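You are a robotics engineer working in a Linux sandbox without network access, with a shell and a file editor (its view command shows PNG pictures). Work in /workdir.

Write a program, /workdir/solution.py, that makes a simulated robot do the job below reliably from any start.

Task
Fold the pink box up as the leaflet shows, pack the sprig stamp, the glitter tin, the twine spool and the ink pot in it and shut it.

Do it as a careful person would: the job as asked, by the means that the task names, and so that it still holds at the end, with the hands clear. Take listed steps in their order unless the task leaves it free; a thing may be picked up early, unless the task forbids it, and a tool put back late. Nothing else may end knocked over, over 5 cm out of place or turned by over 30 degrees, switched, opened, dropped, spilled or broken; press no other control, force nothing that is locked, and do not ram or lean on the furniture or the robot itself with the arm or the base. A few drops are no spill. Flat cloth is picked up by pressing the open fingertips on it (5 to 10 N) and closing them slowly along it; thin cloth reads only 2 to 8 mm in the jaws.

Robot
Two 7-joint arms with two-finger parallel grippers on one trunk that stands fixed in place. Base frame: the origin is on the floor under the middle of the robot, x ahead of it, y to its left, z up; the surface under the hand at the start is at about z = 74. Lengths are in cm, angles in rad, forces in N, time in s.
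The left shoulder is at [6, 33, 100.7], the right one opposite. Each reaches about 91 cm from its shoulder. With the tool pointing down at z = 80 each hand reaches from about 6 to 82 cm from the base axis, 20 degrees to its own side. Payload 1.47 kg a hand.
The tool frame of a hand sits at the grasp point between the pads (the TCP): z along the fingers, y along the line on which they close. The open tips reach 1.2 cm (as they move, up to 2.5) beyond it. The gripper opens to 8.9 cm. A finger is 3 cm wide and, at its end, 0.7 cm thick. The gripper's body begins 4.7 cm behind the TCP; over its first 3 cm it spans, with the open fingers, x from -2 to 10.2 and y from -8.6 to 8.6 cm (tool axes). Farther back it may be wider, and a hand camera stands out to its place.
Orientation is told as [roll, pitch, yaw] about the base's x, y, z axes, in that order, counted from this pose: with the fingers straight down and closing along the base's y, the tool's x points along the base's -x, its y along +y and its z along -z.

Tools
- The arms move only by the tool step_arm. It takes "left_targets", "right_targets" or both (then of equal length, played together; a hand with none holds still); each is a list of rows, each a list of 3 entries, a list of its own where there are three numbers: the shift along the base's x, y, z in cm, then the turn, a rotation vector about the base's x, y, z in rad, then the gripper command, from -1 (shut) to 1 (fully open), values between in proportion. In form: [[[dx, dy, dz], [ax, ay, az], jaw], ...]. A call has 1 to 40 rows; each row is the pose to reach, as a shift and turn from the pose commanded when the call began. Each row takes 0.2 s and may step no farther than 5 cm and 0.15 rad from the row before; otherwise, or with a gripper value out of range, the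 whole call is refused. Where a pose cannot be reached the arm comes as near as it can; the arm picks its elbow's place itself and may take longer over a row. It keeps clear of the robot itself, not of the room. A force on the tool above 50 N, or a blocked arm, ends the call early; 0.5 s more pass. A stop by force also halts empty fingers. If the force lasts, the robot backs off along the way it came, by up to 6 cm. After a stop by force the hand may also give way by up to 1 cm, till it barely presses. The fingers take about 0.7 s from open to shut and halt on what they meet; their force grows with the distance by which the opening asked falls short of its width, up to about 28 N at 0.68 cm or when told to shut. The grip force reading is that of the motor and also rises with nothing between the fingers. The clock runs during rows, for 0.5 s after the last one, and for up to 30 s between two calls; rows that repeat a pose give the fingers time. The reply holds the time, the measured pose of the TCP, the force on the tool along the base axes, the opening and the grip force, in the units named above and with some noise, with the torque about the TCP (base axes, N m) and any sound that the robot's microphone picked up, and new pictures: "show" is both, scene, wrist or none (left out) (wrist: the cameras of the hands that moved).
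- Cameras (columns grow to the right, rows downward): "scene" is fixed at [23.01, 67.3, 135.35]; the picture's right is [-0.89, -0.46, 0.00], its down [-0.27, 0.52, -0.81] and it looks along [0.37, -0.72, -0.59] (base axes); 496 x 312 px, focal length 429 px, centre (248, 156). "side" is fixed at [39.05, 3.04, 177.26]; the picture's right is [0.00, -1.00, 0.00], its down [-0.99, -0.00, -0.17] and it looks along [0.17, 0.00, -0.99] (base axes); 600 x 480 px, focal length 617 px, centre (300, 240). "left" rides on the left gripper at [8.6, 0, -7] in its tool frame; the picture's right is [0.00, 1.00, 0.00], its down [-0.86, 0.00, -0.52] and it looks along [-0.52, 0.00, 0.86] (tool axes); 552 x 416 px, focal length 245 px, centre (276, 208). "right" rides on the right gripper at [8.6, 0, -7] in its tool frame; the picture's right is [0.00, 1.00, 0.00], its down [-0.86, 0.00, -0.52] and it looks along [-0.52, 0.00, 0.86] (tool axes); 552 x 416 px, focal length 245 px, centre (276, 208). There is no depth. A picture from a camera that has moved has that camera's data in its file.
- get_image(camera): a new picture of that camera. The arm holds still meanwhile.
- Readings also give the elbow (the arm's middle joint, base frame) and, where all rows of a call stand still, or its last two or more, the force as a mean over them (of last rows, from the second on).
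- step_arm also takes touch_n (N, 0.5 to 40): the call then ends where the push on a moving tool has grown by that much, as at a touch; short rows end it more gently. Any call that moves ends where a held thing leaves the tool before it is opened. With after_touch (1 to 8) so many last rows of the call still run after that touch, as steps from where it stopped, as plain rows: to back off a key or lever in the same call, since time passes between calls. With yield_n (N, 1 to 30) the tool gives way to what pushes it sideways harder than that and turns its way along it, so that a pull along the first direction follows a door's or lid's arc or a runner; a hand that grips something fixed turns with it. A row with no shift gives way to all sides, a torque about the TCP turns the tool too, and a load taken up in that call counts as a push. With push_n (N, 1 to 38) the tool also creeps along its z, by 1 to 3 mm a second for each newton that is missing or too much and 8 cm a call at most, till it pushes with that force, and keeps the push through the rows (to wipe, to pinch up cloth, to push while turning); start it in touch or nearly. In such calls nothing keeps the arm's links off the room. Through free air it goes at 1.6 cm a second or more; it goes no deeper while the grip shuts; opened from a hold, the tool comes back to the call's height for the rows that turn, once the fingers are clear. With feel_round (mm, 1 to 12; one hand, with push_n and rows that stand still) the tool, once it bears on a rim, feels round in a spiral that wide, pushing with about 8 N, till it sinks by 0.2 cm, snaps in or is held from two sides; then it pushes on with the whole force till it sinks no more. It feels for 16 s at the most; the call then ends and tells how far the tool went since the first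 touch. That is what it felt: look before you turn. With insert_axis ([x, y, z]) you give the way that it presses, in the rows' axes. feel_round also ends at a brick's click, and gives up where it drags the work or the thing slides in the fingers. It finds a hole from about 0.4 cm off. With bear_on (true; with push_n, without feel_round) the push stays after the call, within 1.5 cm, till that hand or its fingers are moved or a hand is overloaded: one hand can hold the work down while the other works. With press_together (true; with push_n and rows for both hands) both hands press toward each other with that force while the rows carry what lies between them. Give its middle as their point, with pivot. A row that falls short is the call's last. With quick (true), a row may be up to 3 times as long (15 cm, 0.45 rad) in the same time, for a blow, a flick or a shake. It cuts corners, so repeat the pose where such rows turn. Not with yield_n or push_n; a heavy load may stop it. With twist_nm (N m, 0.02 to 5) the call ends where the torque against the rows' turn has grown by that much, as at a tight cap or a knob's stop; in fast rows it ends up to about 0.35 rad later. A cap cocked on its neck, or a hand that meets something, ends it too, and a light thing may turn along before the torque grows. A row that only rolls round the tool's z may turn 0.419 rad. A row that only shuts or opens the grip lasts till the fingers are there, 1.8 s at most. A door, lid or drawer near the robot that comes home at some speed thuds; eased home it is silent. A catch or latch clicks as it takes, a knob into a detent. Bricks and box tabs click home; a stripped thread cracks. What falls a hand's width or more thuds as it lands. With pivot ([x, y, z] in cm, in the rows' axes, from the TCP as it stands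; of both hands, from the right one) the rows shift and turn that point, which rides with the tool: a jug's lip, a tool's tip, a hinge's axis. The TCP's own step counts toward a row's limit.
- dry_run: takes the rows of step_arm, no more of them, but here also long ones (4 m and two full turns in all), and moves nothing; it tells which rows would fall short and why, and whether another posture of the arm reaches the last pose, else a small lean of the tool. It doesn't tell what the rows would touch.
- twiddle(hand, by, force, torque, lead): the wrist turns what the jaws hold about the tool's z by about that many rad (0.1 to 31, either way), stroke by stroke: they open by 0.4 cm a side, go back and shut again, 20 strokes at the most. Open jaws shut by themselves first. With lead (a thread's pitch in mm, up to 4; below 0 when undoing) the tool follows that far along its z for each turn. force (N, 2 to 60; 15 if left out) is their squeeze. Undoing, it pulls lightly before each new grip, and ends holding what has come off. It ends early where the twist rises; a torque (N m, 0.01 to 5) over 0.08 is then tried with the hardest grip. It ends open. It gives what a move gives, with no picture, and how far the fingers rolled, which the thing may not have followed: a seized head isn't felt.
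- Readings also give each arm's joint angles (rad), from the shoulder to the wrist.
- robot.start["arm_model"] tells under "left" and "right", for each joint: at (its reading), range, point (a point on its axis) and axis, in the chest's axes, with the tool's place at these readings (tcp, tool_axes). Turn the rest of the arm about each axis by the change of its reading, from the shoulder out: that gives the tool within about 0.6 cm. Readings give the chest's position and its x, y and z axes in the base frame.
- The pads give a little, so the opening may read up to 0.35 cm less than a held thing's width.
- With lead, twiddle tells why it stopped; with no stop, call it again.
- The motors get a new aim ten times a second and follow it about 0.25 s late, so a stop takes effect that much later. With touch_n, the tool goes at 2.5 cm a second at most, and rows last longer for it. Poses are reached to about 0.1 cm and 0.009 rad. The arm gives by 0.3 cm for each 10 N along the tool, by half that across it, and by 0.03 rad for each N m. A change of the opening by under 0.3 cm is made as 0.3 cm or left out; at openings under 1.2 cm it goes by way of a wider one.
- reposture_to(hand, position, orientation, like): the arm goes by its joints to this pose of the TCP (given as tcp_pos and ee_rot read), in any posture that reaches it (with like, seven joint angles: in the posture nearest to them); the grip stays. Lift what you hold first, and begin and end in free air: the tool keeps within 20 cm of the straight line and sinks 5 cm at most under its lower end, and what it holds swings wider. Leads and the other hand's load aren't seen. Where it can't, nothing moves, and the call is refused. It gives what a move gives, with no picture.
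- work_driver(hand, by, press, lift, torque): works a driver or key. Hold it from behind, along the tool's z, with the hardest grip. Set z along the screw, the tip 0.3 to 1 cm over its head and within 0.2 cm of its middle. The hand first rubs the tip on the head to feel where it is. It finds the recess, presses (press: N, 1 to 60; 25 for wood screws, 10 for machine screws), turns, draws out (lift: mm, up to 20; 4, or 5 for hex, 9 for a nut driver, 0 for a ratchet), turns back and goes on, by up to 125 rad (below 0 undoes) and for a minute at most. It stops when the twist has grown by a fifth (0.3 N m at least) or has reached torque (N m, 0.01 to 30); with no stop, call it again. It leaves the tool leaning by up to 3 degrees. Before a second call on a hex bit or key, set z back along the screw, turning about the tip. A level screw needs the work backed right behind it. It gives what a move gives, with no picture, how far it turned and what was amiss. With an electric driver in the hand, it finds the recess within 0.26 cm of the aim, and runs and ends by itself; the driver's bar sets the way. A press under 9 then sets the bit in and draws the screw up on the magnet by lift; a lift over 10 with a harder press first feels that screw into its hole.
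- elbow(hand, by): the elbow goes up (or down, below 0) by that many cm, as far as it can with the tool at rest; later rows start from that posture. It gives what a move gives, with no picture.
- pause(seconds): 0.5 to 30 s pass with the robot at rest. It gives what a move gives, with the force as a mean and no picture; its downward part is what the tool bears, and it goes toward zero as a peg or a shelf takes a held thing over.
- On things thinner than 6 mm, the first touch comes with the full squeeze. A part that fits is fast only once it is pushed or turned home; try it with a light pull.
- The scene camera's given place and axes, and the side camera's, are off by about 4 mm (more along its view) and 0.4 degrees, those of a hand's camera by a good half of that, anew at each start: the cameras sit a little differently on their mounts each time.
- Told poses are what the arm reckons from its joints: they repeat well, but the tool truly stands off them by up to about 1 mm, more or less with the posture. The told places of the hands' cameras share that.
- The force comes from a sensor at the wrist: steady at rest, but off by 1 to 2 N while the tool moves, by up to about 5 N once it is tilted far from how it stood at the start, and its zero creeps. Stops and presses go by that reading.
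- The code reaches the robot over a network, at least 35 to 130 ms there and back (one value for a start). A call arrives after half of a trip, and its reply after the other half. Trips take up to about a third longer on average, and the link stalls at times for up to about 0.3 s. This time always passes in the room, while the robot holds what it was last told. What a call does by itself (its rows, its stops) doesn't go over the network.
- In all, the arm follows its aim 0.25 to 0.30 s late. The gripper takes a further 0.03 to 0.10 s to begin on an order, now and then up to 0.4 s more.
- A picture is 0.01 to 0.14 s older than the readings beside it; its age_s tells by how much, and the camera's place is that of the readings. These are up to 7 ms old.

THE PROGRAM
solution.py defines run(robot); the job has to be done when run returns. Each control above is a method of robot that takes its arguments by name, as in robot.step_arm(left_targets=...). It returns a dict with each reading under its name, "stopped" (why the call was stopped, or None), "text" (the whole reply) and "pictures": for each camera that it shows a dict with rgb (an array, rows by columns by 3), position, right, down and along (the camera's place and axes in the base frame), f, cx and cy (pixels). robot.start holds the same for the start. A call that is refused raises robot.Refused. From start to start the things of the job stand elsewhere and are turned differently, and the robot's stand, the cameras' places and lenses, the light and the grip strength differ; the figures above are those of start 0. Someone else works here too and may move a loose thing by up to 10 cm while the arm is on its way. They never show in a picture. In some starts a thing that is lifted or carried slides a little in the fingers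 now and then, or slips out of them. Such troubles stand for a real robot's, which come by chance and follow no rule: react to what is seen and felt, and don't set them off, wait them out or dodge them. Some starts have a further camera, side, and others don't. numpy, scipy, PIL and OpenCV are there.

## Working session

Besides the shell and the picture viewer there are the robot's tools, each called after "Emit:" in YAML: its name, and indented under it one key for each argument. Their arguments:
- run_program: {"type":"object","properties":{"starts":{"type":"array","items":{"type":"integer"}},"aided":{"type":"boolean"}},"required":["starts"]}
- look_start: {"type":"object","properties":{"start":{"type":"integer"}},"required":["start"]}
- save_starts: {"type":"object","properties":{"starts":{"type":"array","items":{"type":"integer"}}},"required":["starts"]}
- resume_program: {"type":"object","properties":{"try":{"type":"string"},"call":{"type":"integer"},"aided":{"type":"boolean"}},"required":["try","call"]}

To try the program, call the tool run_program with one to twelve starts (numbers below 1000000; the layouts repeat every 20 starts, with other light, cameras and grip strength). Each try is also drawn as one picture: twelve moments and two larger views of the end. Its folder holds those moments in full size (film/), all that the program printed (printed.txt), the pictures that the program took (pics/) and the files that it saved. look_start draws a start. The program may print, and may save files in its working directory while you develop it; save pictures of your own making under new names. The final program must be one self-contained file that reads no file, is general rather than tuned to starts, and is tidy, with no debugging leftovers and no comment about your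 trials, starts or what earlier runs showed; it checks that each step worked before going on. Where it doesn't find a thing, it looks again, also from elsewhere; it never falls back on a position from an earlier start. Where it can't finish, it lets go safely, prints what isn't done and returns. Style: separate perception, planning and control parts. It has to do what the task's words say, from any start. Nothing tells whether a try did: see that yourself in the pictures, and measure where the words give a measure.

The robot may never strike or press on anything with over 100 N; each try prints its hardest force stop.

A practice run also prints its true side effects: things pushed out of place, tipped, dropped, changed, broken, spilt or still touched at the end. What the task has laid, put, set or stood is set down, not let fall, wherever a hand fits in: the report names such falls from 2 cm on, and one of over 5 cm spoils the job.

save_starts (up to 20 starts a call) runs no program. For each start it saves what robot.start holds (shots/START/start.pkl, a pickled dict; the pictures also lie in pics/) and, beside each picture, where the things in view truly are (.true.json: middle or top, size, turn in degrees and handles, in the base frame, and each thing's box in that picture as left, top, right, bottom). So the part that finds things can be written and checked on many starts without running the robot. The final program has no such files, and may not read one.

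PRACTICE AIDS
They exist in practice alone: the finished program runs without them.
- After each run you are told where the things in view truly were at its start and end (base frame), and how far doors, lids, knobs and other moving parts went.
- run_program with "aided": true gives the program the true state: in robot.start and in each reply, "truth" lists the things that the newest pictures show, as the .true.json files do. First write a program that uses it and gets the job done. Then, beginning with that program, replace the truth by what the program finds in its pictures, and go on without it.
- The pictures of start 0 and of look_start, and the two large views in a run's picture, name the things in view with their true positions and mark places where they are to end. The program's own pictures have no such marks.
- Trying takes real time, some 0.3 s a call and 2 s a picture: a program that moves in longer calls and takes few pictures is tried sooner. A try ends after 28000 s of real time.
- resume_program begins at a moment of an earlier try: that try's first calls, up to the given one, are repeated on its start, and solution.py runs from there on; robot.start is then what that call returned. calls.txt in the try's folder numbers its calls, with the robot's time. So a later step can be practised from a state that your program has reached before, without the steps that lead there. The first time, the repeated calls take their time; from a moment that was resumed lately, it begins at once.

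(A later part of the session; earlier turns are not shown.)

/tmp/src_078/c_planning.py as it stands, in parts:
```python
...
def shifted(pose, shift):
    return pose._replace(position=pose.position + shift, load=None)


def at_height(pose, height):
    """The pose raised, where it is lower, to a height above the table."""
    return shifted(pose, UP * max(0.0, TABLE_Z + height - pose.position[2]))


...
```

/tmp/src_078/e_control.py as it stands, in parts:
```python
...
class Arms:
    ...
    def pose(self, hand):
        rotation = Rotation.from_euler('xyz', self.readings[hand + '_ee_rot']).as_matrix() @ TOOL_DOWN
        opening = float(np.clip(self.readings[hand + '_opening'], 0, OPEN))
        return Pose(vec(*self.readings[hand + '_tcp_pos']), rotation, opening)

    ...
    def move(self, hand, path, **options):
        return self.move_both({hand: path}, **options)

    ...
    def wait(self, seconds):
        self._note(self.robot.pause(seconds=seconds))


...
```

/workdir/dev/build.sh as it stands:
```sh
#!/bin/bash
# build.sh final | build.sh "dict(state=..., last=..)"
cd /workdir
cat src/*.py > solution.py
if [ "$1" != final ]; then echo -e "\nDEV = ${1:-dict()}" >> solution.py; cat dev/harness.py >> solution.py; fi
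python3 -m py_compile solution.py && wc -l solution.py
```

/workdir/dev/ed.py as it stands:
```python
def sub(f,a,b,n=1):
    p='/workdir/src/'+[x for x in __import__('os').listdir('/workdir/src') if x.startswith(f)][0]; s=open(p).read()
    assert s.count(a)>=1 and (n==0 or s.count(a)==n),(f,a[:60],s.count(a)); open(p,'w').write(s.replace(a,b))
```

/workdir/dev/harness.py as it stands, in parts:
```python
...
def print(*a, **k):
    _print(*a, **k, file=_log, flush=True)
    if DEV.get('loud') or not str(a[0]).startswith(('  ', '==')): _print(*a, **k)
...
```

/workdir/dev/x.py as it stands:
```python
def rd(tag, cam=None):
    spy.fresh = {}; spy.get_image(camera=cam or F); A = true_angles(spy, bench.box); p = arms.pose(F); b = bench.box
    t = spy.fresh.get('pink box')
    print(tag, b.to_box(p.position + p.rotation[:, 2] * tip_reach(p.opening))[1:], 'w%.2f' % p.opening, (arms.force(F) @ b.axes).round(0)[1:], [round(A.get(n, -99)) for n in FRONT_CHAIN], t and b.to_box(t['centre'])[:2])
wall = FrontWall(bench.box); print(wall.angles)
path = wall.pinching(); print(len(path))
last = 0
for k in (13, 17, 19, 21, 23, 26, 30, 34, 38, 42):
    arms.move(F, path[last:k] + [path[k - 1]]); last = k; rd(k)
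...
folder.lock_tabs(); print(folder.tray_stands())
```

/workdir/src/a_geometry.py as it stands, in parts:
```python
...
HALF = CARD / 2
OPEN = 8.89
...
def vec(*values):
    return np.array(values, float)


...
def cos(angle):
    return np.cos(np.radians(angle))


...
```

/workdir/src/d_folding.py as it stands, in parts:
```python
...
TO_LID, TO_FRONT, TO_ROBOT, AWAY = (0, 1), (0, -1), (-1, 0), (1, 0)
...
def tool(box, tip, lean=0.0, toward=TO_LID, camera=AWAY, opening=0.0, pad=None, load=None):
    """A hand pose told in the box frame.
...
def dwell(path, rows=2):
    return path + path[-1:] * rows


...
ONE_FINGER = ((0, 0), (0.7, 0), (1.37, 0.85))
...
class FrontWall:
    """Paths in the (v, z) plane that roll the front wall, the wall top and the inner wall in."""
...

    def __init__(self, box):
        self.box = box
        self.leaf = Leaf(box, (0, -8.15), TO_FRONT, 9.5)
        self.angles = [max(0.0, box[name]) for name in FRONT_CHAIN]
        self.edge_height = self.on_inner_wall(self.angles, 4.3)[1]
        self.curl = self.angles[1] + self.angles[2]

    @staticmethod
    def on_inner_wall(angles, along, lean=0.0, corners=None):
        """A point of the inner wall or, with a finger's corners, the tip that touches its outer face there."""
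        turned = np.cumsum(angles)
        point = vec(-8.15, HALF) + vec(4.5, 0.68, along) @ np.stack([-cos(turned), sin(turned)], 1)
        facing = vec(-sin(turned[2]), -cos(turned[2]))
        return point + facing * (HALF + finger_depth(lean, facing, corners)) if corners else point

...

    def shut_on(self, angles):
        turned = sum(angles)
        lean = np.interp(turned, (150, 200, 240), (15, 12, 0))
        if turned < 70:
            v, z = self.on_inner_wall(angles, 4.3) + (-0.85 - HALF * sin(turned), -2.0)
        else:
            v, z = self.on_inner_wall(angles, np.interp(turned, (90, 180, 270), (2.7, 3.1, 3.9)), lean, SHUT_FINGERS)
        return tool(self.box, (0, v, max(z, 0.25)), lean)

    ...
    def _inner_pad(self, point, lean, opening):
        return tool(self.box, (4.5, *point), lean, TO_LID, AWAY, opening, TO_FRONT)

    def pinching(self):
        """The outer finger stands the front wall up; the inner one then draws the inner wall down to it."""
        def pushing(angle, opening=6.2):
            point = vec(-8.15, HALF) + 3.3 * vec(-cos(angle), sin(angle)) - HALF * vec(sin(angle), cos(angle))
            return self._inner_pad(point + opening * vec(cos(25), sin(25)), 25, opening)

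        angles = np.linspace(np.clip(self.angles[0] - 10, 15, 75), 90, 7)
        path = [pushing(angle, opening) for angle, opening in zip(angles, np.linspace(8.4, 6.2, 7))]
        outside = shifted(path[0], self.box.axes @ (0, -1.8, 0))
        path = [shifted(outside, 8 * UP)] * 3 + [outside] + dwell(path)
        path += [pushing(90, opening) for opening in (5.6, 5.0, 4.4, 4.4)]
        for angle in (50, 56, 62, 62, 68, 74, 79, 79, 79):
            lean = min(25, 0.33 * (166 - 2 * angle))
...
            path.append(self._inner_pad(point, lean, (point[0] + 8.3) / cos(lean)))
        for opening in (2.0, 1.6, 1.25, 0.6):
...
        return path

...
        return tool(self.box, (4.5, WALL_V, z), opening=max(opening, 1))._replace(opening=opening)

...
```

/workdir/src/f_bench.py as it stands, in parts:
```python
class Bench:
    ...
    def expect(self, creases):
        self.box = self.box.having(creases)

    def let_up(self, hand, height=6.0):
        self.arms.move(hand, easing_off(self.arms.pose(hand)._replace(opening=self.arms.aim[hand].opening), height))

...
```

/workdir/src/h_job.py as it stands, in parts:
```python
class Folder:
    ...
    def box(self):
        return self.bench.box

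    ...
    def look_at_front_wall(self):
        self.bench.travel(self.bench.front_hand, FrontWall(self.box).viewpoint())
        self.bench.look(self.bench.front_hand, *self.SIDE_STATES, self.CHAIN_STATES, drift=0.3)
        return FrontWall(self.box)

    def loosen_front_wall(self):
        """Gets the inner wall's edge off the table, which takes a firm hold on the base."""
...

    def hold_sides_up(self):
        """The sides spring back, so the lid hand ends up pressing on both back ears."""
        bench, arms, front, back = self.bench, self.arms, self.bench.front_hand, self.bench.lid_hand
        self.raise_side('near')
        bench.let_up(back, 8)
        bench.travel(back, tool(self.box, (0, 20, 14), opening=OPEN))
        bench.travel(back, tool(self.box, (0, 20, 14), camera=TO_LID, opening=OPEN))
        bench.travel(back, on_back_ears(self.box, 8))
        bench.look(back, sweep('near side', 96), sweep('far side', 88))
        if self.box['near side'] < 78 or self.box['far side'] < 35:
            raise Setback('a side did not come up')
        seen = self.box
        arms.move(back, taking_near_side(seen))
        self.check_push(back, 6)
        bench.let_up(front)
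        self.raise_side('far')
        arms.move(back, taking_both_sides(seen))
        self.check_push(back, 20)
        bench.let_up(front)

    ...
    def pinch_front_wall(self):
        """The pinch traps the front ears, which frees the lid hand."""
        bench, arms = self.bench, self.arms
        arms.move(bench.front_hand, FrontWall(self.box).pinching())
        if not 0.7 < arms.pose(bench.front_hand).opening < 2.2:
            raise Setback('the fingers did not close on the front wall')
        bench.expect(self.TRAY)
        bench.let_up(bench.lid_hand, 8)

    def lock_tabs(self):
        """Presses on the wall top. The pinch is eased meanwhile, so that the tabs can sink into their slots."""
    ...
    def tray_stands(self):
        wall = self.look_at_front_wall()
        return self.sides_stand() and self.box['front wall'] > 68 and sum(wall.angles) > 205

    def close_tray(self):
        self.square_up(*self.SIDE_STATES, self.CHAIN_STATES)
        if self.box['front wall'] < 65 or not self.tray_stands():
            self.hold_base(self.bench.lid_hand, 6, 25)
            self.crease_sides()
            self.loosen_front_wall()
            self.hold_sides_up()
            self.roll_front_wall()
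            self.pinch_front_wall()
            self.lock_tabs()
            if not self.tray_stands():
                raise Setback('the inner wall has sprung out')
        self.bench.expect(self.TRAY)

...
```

Emit:
resume_program:
  try: "082_start36"
  call: 228
  aided: true

```text
start 36: the program ran to its end; ended at 494 s after 22 calls; force stops 0; side effects: kit box front is still touched; kit box inner is still touched; kit box right back ear is still touched; kit box left back ear is still touched; picture: runs/083_start36/film.png
truly, at the start (base frame, cm): pink box middle [51.3, 2.7, 74.1], turned -151.0 degrees; sprig stamp middle [53.0, -34.4, 75.1], turned 39.0 degrees; pink box inside top [51.4, 2.6, 74.3], turned -151.0 degrees; glitter tin middle [62.7, 27.7, 75.0], turned -153.0 degrees; twine spool middle [82.8, -28.2, 75.0], turned -1.0 degrees; ink pot middle [56.0, 34.1, 75.0], turned 1.0 degrees; pink box inner wall middle [43.8, 16.3, 74.1], turned to 0.0 degrees (shut 90.0, open 0.0); pink box wall top middle [45.0, 14.1, 74.1], turned to -0.0 degrees (shut 90.0, open 0.0); pink box front wall middle [46.3, 11.8, 74.1], turned to -0.0 degrees (shut 90.0, open 0.0); pink box right back ear middle [46.8, -11.6, 74.1], turned to 0.0 degrees (shut 90.0, open 0.0); pink box right front ear middle [36.6, 6.8, 74.1], turned to -0.0 degrees (shut 90.0, open 0.0); pink box right lid wing middle [52.7, -20.1, 74.1], turned to 0.0 degrees (shut 90.0, open 0.0); pink box left front ear middle [55.7, 17.4, 74.1], turned to -0.0 degrees (shut 90.0, open 0.0); pink box right side middle [41.8, -2.6, 74.1], turned to 0.0 degrees (shut 90.0, open 0.0); pink box left side middle [60.9, 8.0, 74.1], turned to 0.0 degrees (shut 90.0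, open 0.0); pink box lid middle [61.2, -15.0, 74.1], turned to 0.0 degrees (shut 90.0, open 0.0)
truly, at the end (base frame, cm): pink box middle [54.2, 3.9, 74.1], turned -176.0 degrees; sprig stamp middle [44.6, -42.3, 75.1], turned 37.0 degrees; pink box inside top [54.2, 3.8, 74.3], turned -176.0 degrees; glitter tin middle [64.0, 40.8, 75.0], turned -152.0 degrees; twine spool middle [82.8, -28.2, 75.0], turned -1.0 degrees; ink pot middle [56.0, 34.1, 75.0], turned 1.0 degrees; pink box left front ear middle [59.5, 12.1, 76.3], turned to 89.6 degrees (shut 90.0, open 0.0); pink box back wall middle [54.9, -6.5, 74.2], turned to 0.0 degrees (shut 90.0, open 0.0); pink box wall top middle [53.7, 11.8, 78.7], turned to 82.2 degrees (shut 90.0, open 0.0); pink box inner wall middle [53.8, 10.9, 76.6], turned to 83.3 degrees (shut 90.0, open 0.0); pink box front wall middle [53.7, 12.1, 76.4], turned to 88.5 degrees (shut 90.0, open 0.0); pink box right back ear middle [48.7, -4.4, 76.3], turned to 87.5 degrees (shut 90.0, open 0.0); pink box left back ear middle [60.7, -3.5, 76.3], turned to 89.9 degrees (shut 90.0, open 0.0); pink box left side middle [62.8, 4.5, 76.4], turned to 91.7 degrees (shut 90.0, open 0.0); pink box right front ear middle [48.0, 11.4, 76.3], turned to 89.6 degrees (shut 90.0, open 0.0); pink box right side middle [45.7, 3.4, 76.4], turned to 91.7 degrees (shut 90.0, open 0.0)
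truly, parts that move: pink box inner wall turns from 90 (shut) to 0 (open) degrees: 0 at the start, -1.2 to 83.3 on the way, 83.3 at the end; pink box wall top turns from 90 (shut) to 0 (open) degrees: -0 at the start, -0 to 97.9 on the way, 82.2 at the end; pink box front wall turns from 90 (shut) to 0 (open) degrees: -0 at the start, -0 to 88.7 on the way, 88.5 at the end; pink box right back ear turns from 90 (shut) to 0 (open) degrees: 0 at the start, 0 to 152 on the way, 87.5 at the end; pink box right front ear turns from 90 (shut) to 0 (open) degrees: -0 at the start, -0 to 150.4 on the way, 89.6 at the end; pink box right lid wing turns from 90 (shut) to 0 (open) degrees: 0 at the start, 0 to 0 on the way, 0 at the end; pink box left front ear turns from 90 (shut) to 0 (open) degrees: -0 at the start, -0 to 150.3 on the way, 89.6 at the end; pink box right side turns from 90 (shut) to 0 (open) degrees: 0 at the start, 0 to 92 on the way, 91.7 at the end
[np.float64(51.00129383743943), np.float64(49.106045107991356), np.float64(41.99918118506549)]
42
13 [-5.64  4.76] w6.24 [-3.  0.] [83, 58, 34] [0.08 0.17]
17 [-6.36  4.37] w4.45 [-1.  0.] [84, 60, 34] [0.08 0.17]
19 [-6.65  3.35] w3.69 [-3.  1.] [83, 75, 41] [0.08 0.17]
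21 [-6.61  2.99] w3.59 [-1.  2.] [82, 78, 45] [0.08 0.27]
23 [-6.89  2.26] w2.60 [3. 3.] [87, 83, 62] [0.08 0.27]
26 [-7.04  1.95] w2.24 [3. 2.] [88, 86, 68] [0.08 0.27]
30 [-7.16  1.78] w2.00 [3. 2.] [88, 90, 70] [0.08 0.27]
34 [-7.2   1.75] w1.92 [4. 3.] [88, 90, 72] [0.08 0.17]
38 [-7.28  1.73] w1.85 [6. 3.] [88, 87, 76] [0.08 0.17]
42 [-7.38  1.75] w1.72 [5. 3.] [88, 82, 83] [0.08 0.17]
```

```bash
cd /workdir; python3 - <<'E'
exec(open('/workdir/dev/ed.py').read())
sub('d', """        for angle in (50, 56, 62, 62, 68, 74, 79, 79, 79):
            lean = min(25, 0.33 * (166 - 2 * angle))
            point = self.on_inner_wall((90, angle, angle), np.interp(angle, (50, 80), (3.1, 3.2)), lean, ONE_FINGER)
            path.append(self._inner_pad(point, lean, (point[0] + 8.3) / cos(lean)))
        for opening in (2.0, 1.6, 1.25, 0.6):
            path += [self._inner_pad((max(opening, 1) - 8.3, 1.6), 0, max(opening, 1))._replace(opening=opening)] * 4
        return path

    def astride(self, opening, z=1.6):
""", """        for angle in (50, 56, 62, 62, 68, 74, 79, 79, 79):
            lean = min(25, 0.33 * (166 - 2 * angle))
            point = self.on_inner_wall((90, angle, angle), np.interp(angle, (60, 79), (3.1, 4.3)), lean, ONE_FINGER)
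            path.append(self._inner_pad(point, lean, (point[0] + 8.3) / cos(lean)))
        for opening in (2.0, 1.6, 1.25, 0.6):
            width = max(opening, 1)
            path += [self._inner_pad((width - 8.3, self.PINCH_Z), 0, width)._replace(opening=opening)] * 4
        return path

    def astride(self, opening, z=PINCH_Z):
""")
sub('d', '''the wall top and the inner wall in."""
''', '''the wall top and the inner wall in."""
    PINCH_Z = 0.65
''')
E
cat >> dev/x.py <<'E'
bench.expect(folder.TRAY); bench.let_up(L, 8); rd('L off')
folder.lock_tabs(); print(folder.tray_stands())
E
dev/build.sh "dict(state='/workdir/runs/082_start36/v045.pkl', snippet='/workdir/dev/x.py', loud=True)"
```

```text
2215 solution.py
```

Emit:
resume_program:
  try: "082_start36"
  call: 228
  aided: true

```text
start 36: the program ran to its end; ended at 531 s after 45 calls; force stops 0; side effects: none; picture: runs/084_start36/film.png
truly, at the start (base frame, cm): pink box middle [51.3, 2.7, 74.1], turned -151.0 degrees; sprig stamp middle [53.0, -34.4, 75.1], turned 39.0 degrees; pink box inside top [51.4, 2.6, 74.3], turned -151.0 degrees; glitter tin middle [62.7, 27.7, 75.0], turned -153.0 degrees; twine spool middle [82.8, -28.2, 75.0], turned -1.0 degrees; ink pot middle [56.0, 34.1, 75.0], turned 1.0 degrees; pink box inner wall middle [43.8, 16.3, 74.1], turned to 0.0 degrees (shut 90.0, open 0.0); pink box wall top middle [45.0, 14.1, 74.1], turned to -0.0 degrees (shut 90.0, open 0.0); pink box front wall middle [46.3, 11.8, 74.1], turned to -0.0 degrees (shut 90.0, open 0.0); pink box right back ear middle [46.8, -11.6, 74.1], turned to 0.0 degrees (shut 90.0, open 0.0); pink box right front ear middle [36.6, 6.8, 74.1], turned to -0.0 degrees (shut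 90.0, open 0.0); pink box right lid wing middle [52.7, -20.1, 74.1], turned to 0.0 degrees (shut 90.0, open 0.0); pink box left front ear middle [55.7, 17.4, 74.1], turned to -0.0 degrees (shut 90.0, open 0.0); pink box right side middle [41.8, -2.6, 74.1], turned to 0.0 degrees (shut 90.0, open 0.0); pink box left side middle [60.9, 8.0, 74.1], turned to 0.0 degrees (shut 90.0, open 0.0); pink box lid middle [61.2, -15.0, 74.1], turned to 0.0 degrees (shut 90.0, open 0.0)
truly, at the end (base frame, cm): pink box middle [54.2, 4.2, 74.2], turned -176.0 degrees; sprig stamp middle [44.6, -42.3, 75.1], turned 37.0 degrees; pink box inside top [54.2, 4.0, 74.3], turned -176.0 degrees; glitter tin middle [64.0, 40.8, 75.0], turned -152.0 degrees; twine spool middle [82.8, -28.2, 75.0], turned -1.0 degrees; ink pot middle [56.0, 34.1, 75.0], turned 1.0 degrees; pink box wall top middle [53.7, 12.0, 78.6], turned to 93.6 degrees (shut 90.0, open 0.0); pink box front wall middle [53.7, 12.4, 76.4], turned to 89.4 degrees (shut 90.0, open 0.0); pink box inner wall middle [53.8, 11.7, 76.4], turned to 85.5 degrees (shut 90.0, open 0.0); pink box right front ear middle [47.9, 11.7, 76.4], turned to 89.6 degrees (shut 90.0, open 0.0); pink box left front ear middle [59.5, 12.4, 76.4], turned to 89.6 degrees (shut 90.0, open 0.0); pink box right side middle [45.6, 3.7, 76.4], turned to 89.6 degrees (shut 90.0, open 0.0); pink box left side middle [62.9, 4.8, 76.4], turned to 89.6 degrees (shut 90.0, open 0.0); pink box left back ear middle [60.8, -3.3, 76.4], turned to 88.2 degrees (shut 90.0, open 0.0); pink box right back ear middle [48.6, -4.2, 76.4], turned to 85.7 degrees (shut 90.0, open 0.0); pink box back wall middle [54.9, -6.2, 74.2], turned to -0.0 degrees (shut 90.0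, open 0.0)
truly, parts that move: pink box inner wall turns from 90 (shut) to 0 (open) degrees: 0 at the start, 0 to 109.7 on the way, 85.5 at the end; pink box wall top turns from 90 (shut) to 0 (open) degrees: -0 at the start, -0 to 94.7 on the way, 93.6 at the end; pink box front wall turns from 90 (shut) to 0 (open) degrees: -0 at the start, -0 to 90 on the way, 89.4 at the end; pink box right back ear turns from 90 (shut) to 0 (open) degrees: 0 at the start, 0 to 88.8 on the way, 85.7 at the end; pink box right front ear turns from 90 (shut) to 0 (open) degrees: -0 at the start, -0 to 89.6 on the way, 89.6 at the end; pink box right lid wing turns from 90 (shut) to 0 (open) degrees: 0 at the start, 0 to 0 on the way, 0 at the end; pink box left front ear turns from 90 (shut) to 0 (open) degrees: -0 at the start, -0 to 89.6 on the way, 89.6 at the end; pink box right side turns from 90 (shut) to 0 (open) degrees: 0 at the start, 0 to 92 on the way, 89.6 at the end
[np.float64(51.00129383743943), np.float64(49.106045107991356), np.float64(41.99918118506549)]
42
13 [-5.64  4.77] w6.24 [-3.  0.] [83, 58, 34] [0.08 0.17]
17 [-6.4   4.41] w4.45 [-1.  0.] [84, 60, 34] [0.08 0.17]
19 [-6.5   3.42] w3.64 [-0.  2.] [87, 73, 38] [0.08 0.17]
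21 [-6.67  2.9 ] w3.59 [-2.  3.] [82, 78, 47] [0.08 0.17]
   [237] stopped in row 3 (left hand): the held thing left the tool; the commanded pose is now the measured one
23 [-6.71  1.49] w2.99 [2. 1.] [87, 84, 63] [0.08 0.17]
26 [-7.    0.93] w2.65 [2. 3.] [88, 89, 68] [0.08 0.17]
30 [-7.16  0.84] w2.24 [4. 4.] [88, 89, 73] [0.08 0.17]
34 [-7.23  0.83] w2.08 [4. 4.] [88, 84, 80] [0.09 0.07]
38 [-7.42  0.82] w1.72 [4. 4.] [89, 77, 92] [0.09 0.07]
42 [-7.77  0.84] w0.91 [2. 5.] [90, 70, 110] [0.09 0.07]
L off [-7.81  0.83] w0.91 [1. 5.] [90, 72, 108] [0.09 0.07]
   [257] right hand out of reach, approached as far as the arm can: row 1
   [258] reposture right [ 0.23 -0.33 -0.07  1.97  0.02  1.63 -2.8 ] 
   [260] heard: click, click
   [269] right hand out of reach, approached as far as the arm can: row 1
   [270] reposture right [ 0.19 -0.33 -0.04  1.97  0.04  1.63 -2.81] 
  look v1 c273 F ag 0.99 sd 0.04 err uv [-0.26 -0.07] yaw -0.3 front_wall=90/89 wall_top=90/94 inner_wall=90/86 Fside=88/90 Nside=92/90 ±1 ±1 ±3 ±10 ±10
True
```

```bash
cd /workdir; python3 - <<'E'
exec(open('/workdir/dev/ed.py').read())
sub('d', """        self.edge_height = self.on_inner_wall(self.angles, 4.3)[1]
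""", """        self.edge_v, self.edge_height = self.on_inner_wall(self.angles, 4.3)
""")
sub('d', """    def shut_on(self, angles):
""", '''    def uncurling(self):
        """A pad hooks the free edge of a curled inner wall and draws it out from over the front ears."""
        path = []
        for share in np.linspace(1, 0, 10):
            angles = vec(*self.angles) * (share, 0.4 + 0.6 * share, 0.4 + 0.6 * share)
            v, z = self.on_inner_wall(angles, 4.3 if angles.sum() > 90 else 3.3)
            path.append(tool(self.box, (0, v + HALF, z - (angles.sum() > 90)), opening=OPEN, pad=TO_FRONT))
        inside = shifted(path[0], self.box.axes @ (0, 2.5, 0))
        return dwell([at_height(inside, 12), inside] + path)

    def shut_on(self, angles):
''')
sub('h', """    def hold_sides_up(self):
""", '''    def uncurl_front_wall(self):
        """After a failed try the inner wall hangs over the front ears, where the fingers have to go."""
        for _ in range(2):
            wall = FrontWall(self.box)
            if wall.edge_v < -10.3:
                return
            path = wall.uncurling()
            self.arms.move(self.bench.front_hand, path)
            self.arms.wait(10)
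            self.arms.move(self.bench.front_hand, path[-3:1:-1] + path[1::-1])
            self.look_at_front_wall()

    def hold_sides_up(self):
''')
sub('h', """            self.loosen_front_wall()
""", """            self.loosen_front_wall()
            self.uncurl_front_wall()
""")
sub('h', """        arms.move(bench.front_hand, FrontWall(self.box).pinching())
        if not 0.7 < arms.pose(bench.front_hand).opening < 2.2:
""", """        wall = FrontWall(self.box)
        arms.move(bench.front_hand, wall.pinching())
        for _ in range(3):
            if arms.pose(bench.front_hand).opening > 1.4:
                arms.move(bench.front_hand, [wall.astride(2.0)] * 3 + [wall.astride(0.0)] * 8)
        if not 0.7 < arms.pose(bench.front_hand).opening < 2.2:
""")
E
dev/build.sh "dict(state='/workdir/runs/082_start36/v046.pkl', then=2, last=2, retries=1, loud=True)"; grep -n "look v46" -A4 runs/082_start36/log.txt | cut -c1-120
```

```text
2242 solution.py
51:  look v46 c259 F ag 0.99 sd 0.06 err uv [-0.05 -0.11] yaw -0.0 front_wall=50/49 wall_top=43/47 inner_wall=47/44 Fsid
52-Could not raise the sides and roll the front wall in yet: the inner wall has sprung out
53-   [263] left hand out of reach, approached as far as the arm can: row 1
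54-   [264] reposture left [ 0.21 -0.33 -0.06  1.97  0.03  1.63 -2.81] 
55-== 2 raise the sides and roll the front wall in (call 264, t 548)
```

Emit:
resume_program:
  try: "082_start36"
  call: 259
  aided: true

```text
start 36: the program ran to its end; ended at 806 s after 119 calls; force stops 1, the hardest at 102 N; side effects: none; picture: runs/085_start36/film.png
truly, at the start (base frame, cm): pink box middle [51.3, 2.7, 74.1], turned -151.0 degrees; sprig stamp middle [53.0, -34.4, 75.1], turned 39.0 degrees; pink box inside top [51.4, 2.6, 74.3], turned -151.0 degrees; glitter tin middle [62.7, 27.7, 75.0], turned -153.0 degrees; twine spool middle [82.8, -28.2, 75.0], turned -1.0 degrees; ink pot middle [56.0, 34.1, 75.0], turned 1.0 degrees; pink box inner wall middle [43.8, 16.3, 74.1], turned to 0.0 degrees (shut 90.0, open 0.0); pink box wall top middle [45.0, 14.1, 74.1], turned to -0.0 degrees (shut 90.0, open 0.0); pink box front wall middle [46.3, 11.8, 74.1], turned to -0.0 degrees (shut 90.0, open 0.0); pink box right back ear middle [46.8, -11.6, 74.1], turned to 0.0 degrees (shut 90.0, open 0.0); pink box right front ear middle [36.6, 6.8, 74.1], turned to -0.0 degrees (shut 90.0, open 0.0); pink box right lid wing middle [52.7, -20.1, 74.1], turned to 0.0 degrees (shut 90.0, open 0.0); pink box left front ear middle [55.7, 17.4, 74.1], turned to -0.0 degrees (shut 90.0, open 0.0); pink box right side middle [41.8, -2.6, 74.1], turned to 0.0 degrees (shut 90.0, open 0.0); pink box left side middle [60.9, 8.0, 74.1], turned to 0.0 degrees (shut 90.0, open 0.0); pink box lid middle [61.2, -15.0, 74.1], turned to 0.0 degrees (shut 90.0, open 0.0)
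truly, at the end (base frame, cm): pink box middle [54.4, 3.3, 74.2], turned 179.0 degrees; sprig stamp middle [44.6, -42.3, 75.1], turned 37.0 degrees; pink box inside top [54.4, 3.2, 74.3], turned 179.0 degrees; glitter tin middle [64.0, 40.8, 75.0], turned -152.0 degrees; twine spool middle [82.8, -28.2, 75.0], turned -1.0 degrees; ink pot middle [56.0, 34.1, 75.0], turned 1.0 degrees; pink box right front ear middle [46.8, 11.5, 77.7], turned to 86.8 degrees (shut 90.0, open 0.0); pink box right lid wing middle [44.1, -17.1, 74.2], turned to 0.0 degrees (shut 90.0, open 0.0); pink box inner wall middle [54.6, 16.0, 77.8], turned to 55.9 degrees (shut 90.0, open 0.0); pink box lid flap middle [53.9, -26.4, 74.2], turned to 0.0 degrees (shut 90.0, open 0.0); pink box wall top middle [54.6, 16.2, 75.4], turned to 30.4 degrees (shut 90.0, open 0.0); pink box lid middle [54.0, -17.0, 74.2], turned to -0.0 degrees (shut 90.0, open 0.0); pink box right back ear middle [46.3, -4.6, 77.5], turned to 85.1 degrees (shut 90.0, open 0.0); pink box front wall middle [54.5, 13.7, 74.7], turned to 12.8 degrees (shut 90.0, open 0.0); pink box right side middle [44.4, 3.5, 76.0], turned to 53.6 degrees (shut 90.0, open 0.0); pink box left front ear middle [62.2, 11.1, 77.7], turned to 89.6 degrees (shut 90.0, open 0.0)
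truly, parts that move: pink box inner wall turns from 90 (shut) to 0 (open) degrees: 0 at the start, 0 to 94.6 on the way, 55.9 at the end; pink box wall top turns from 90 (shut) to 0 (open) degrees: -0 at the start, -0 to 93.2 on the way, 30.4 at the end; pink box front wall turns from 90 (shut) to 0 (open) degrees: -0 at the start, -0 to 88.6 on the way, 12.8 at the end; pink box right back ear turns from 90 (shut) to 0 (open) degrees: 0 at the start, 0 to 97.4 on the way, 85.1 at the end; pink box right front ear turns from 90 (shut) to 0 (open) degrees: -0 at the start, -0 to 98 on the way, 86.8 at the end; pink box right lid wing turns from 90 (shut) to 0 (open) degrees: 0 at the start, 0 to 0 on the way, 0 at the end; pink box left front ear turns from 90 (shut) to 0 (open) degrees: -0 at the start, -0 to 102.9 on the way, 89.6 at the end; pink box right side turns from 90 (shut) to 0 (open) degrees: 0 at the start, 0 to 92 on the way, 53.6 at the end
ide=92/92 ±1 ±9
  look v11 c304 F ag 0.99 sd 0.04 err uv [-0.09 -0.05] yaw -0.1 Fside=53/53 ±1
  look v12 c310 F ag 0.97 sd 0.08 err uv [-0.08 -0.13] yaw -0.0 front_wall=15/13 wall_top=28/33 inner_wall=42/40 Fside=93/92 Nside=92/92 ±3 ±1 ±2 ±7 ±6
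  look v13 c316 F ag 0.97 sd 0.09 err uv [-0.14 -0.2 ] yaw 0.0 front_wall=23/24 wall_top=53/44 inner_wall=42/50 Fside=93/92 Fbe=91/84 Nside=92/92 Nbe=90/84 ±2 ±1 ±2 ±7 ±6
Could not raise the sides and roll the front wall in yet: the fingers did not close on the front wall
   [326] right hand out of reach, approached as far as the arm can: row 1
   [327] reposture right [ 0.2  -0.33 -0.05  1.97  0.03  1.63 -2.81] 
== 2 raise the sides and roll the front wall in (call 327, t 698)
  survey v15 box [54.6  1.8] 269.2 err uv [0.05 0.09] yaw 0.2 front_wall=26/32 wall_top=49/35 inner_wall=46/56 Fside=52/? Nside=52/54
  look v16 c332 F ag 0.98 sd 0.04 err uv [-0.11 -0.13] yaw 0.1 front_wall=26/32 wall_top=49/35 inner_wall=46/56
  survey v18 box [54.2  3.2] 269.9 err uv [ 0.07 -0.  ] yaw -0.1 front_wall=25/31 wall_top=51/35 inner_wall=45/56 Fside=52/? Nside=53/54
  look v19 c341 L ag 0.99 sd 0.04 err uv [0.13 0.  ] yaw -0.2 inner_wall=45/56
  look v20 c344 F ag 0.99 sd 0.06 err uv [-0.09 -0.06] yaw -0.2 front_wall=29/31 wall_top=47/35 inner_wall=43/56 Fside=54/54 Nside=53/54 ±1 ±2 ±1 ±5 ±5
  look v21 c350 F ag 0.97 sd 0.06 err uv [-0.11 -0.06] yaw -0.3 front_wall=21/13 wall_top=38/26 inner_wall=36/43 Fside=54/54 Nside=53/54 ±1 ±2 ±2 ±10 ±10
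  look v22 c353 F ag 0.98 sd 0.06 err uv [-0.12 -0.98] yaw -0.2 front_wall=21/13 wall_top=38/26 inner_wall=36/43 Nside=53/54 ±1
  look v23 c362 L ag 1.00 sd 0.06 err uv [ 0.14 -0.03] yaw -0.3 front_wall=21/13 wall_top=38/26 inner_wall=36/43 Fside=54/54 Nside=88/87 ±1 ±8
  look v24 c367 F ag 0.98 sd 0.05 err uv [ 0.2  -0.95] yaw 0.3 front_wall=21/13 wall_top=38/26 inner_wall=36/43 Fside=60/54 ±1
  look v25 c373 F ag 0.95 sd 0.08 err uv [-0.01 -0.08] yaw -0.0 front_wall=19/13 wall_top=122/26 inner_wall=98/43 Fside=88/92 Nside=90/92 ±0 ±1 ±2 ±10 ±10
   [374] stopped in row 7 (left hand): the force on the tool passed its limit at 102 N (the readings are from after the stop); the commanded pose is now the measured one
Could not raise the sides and roll the front wall in yet: stopped in row 7 (left hand): the force on the tool passed its limit at 102 N (the readings are from after the stop); the commanded pose is now the measured one
end call 378 t 806 views 25
```

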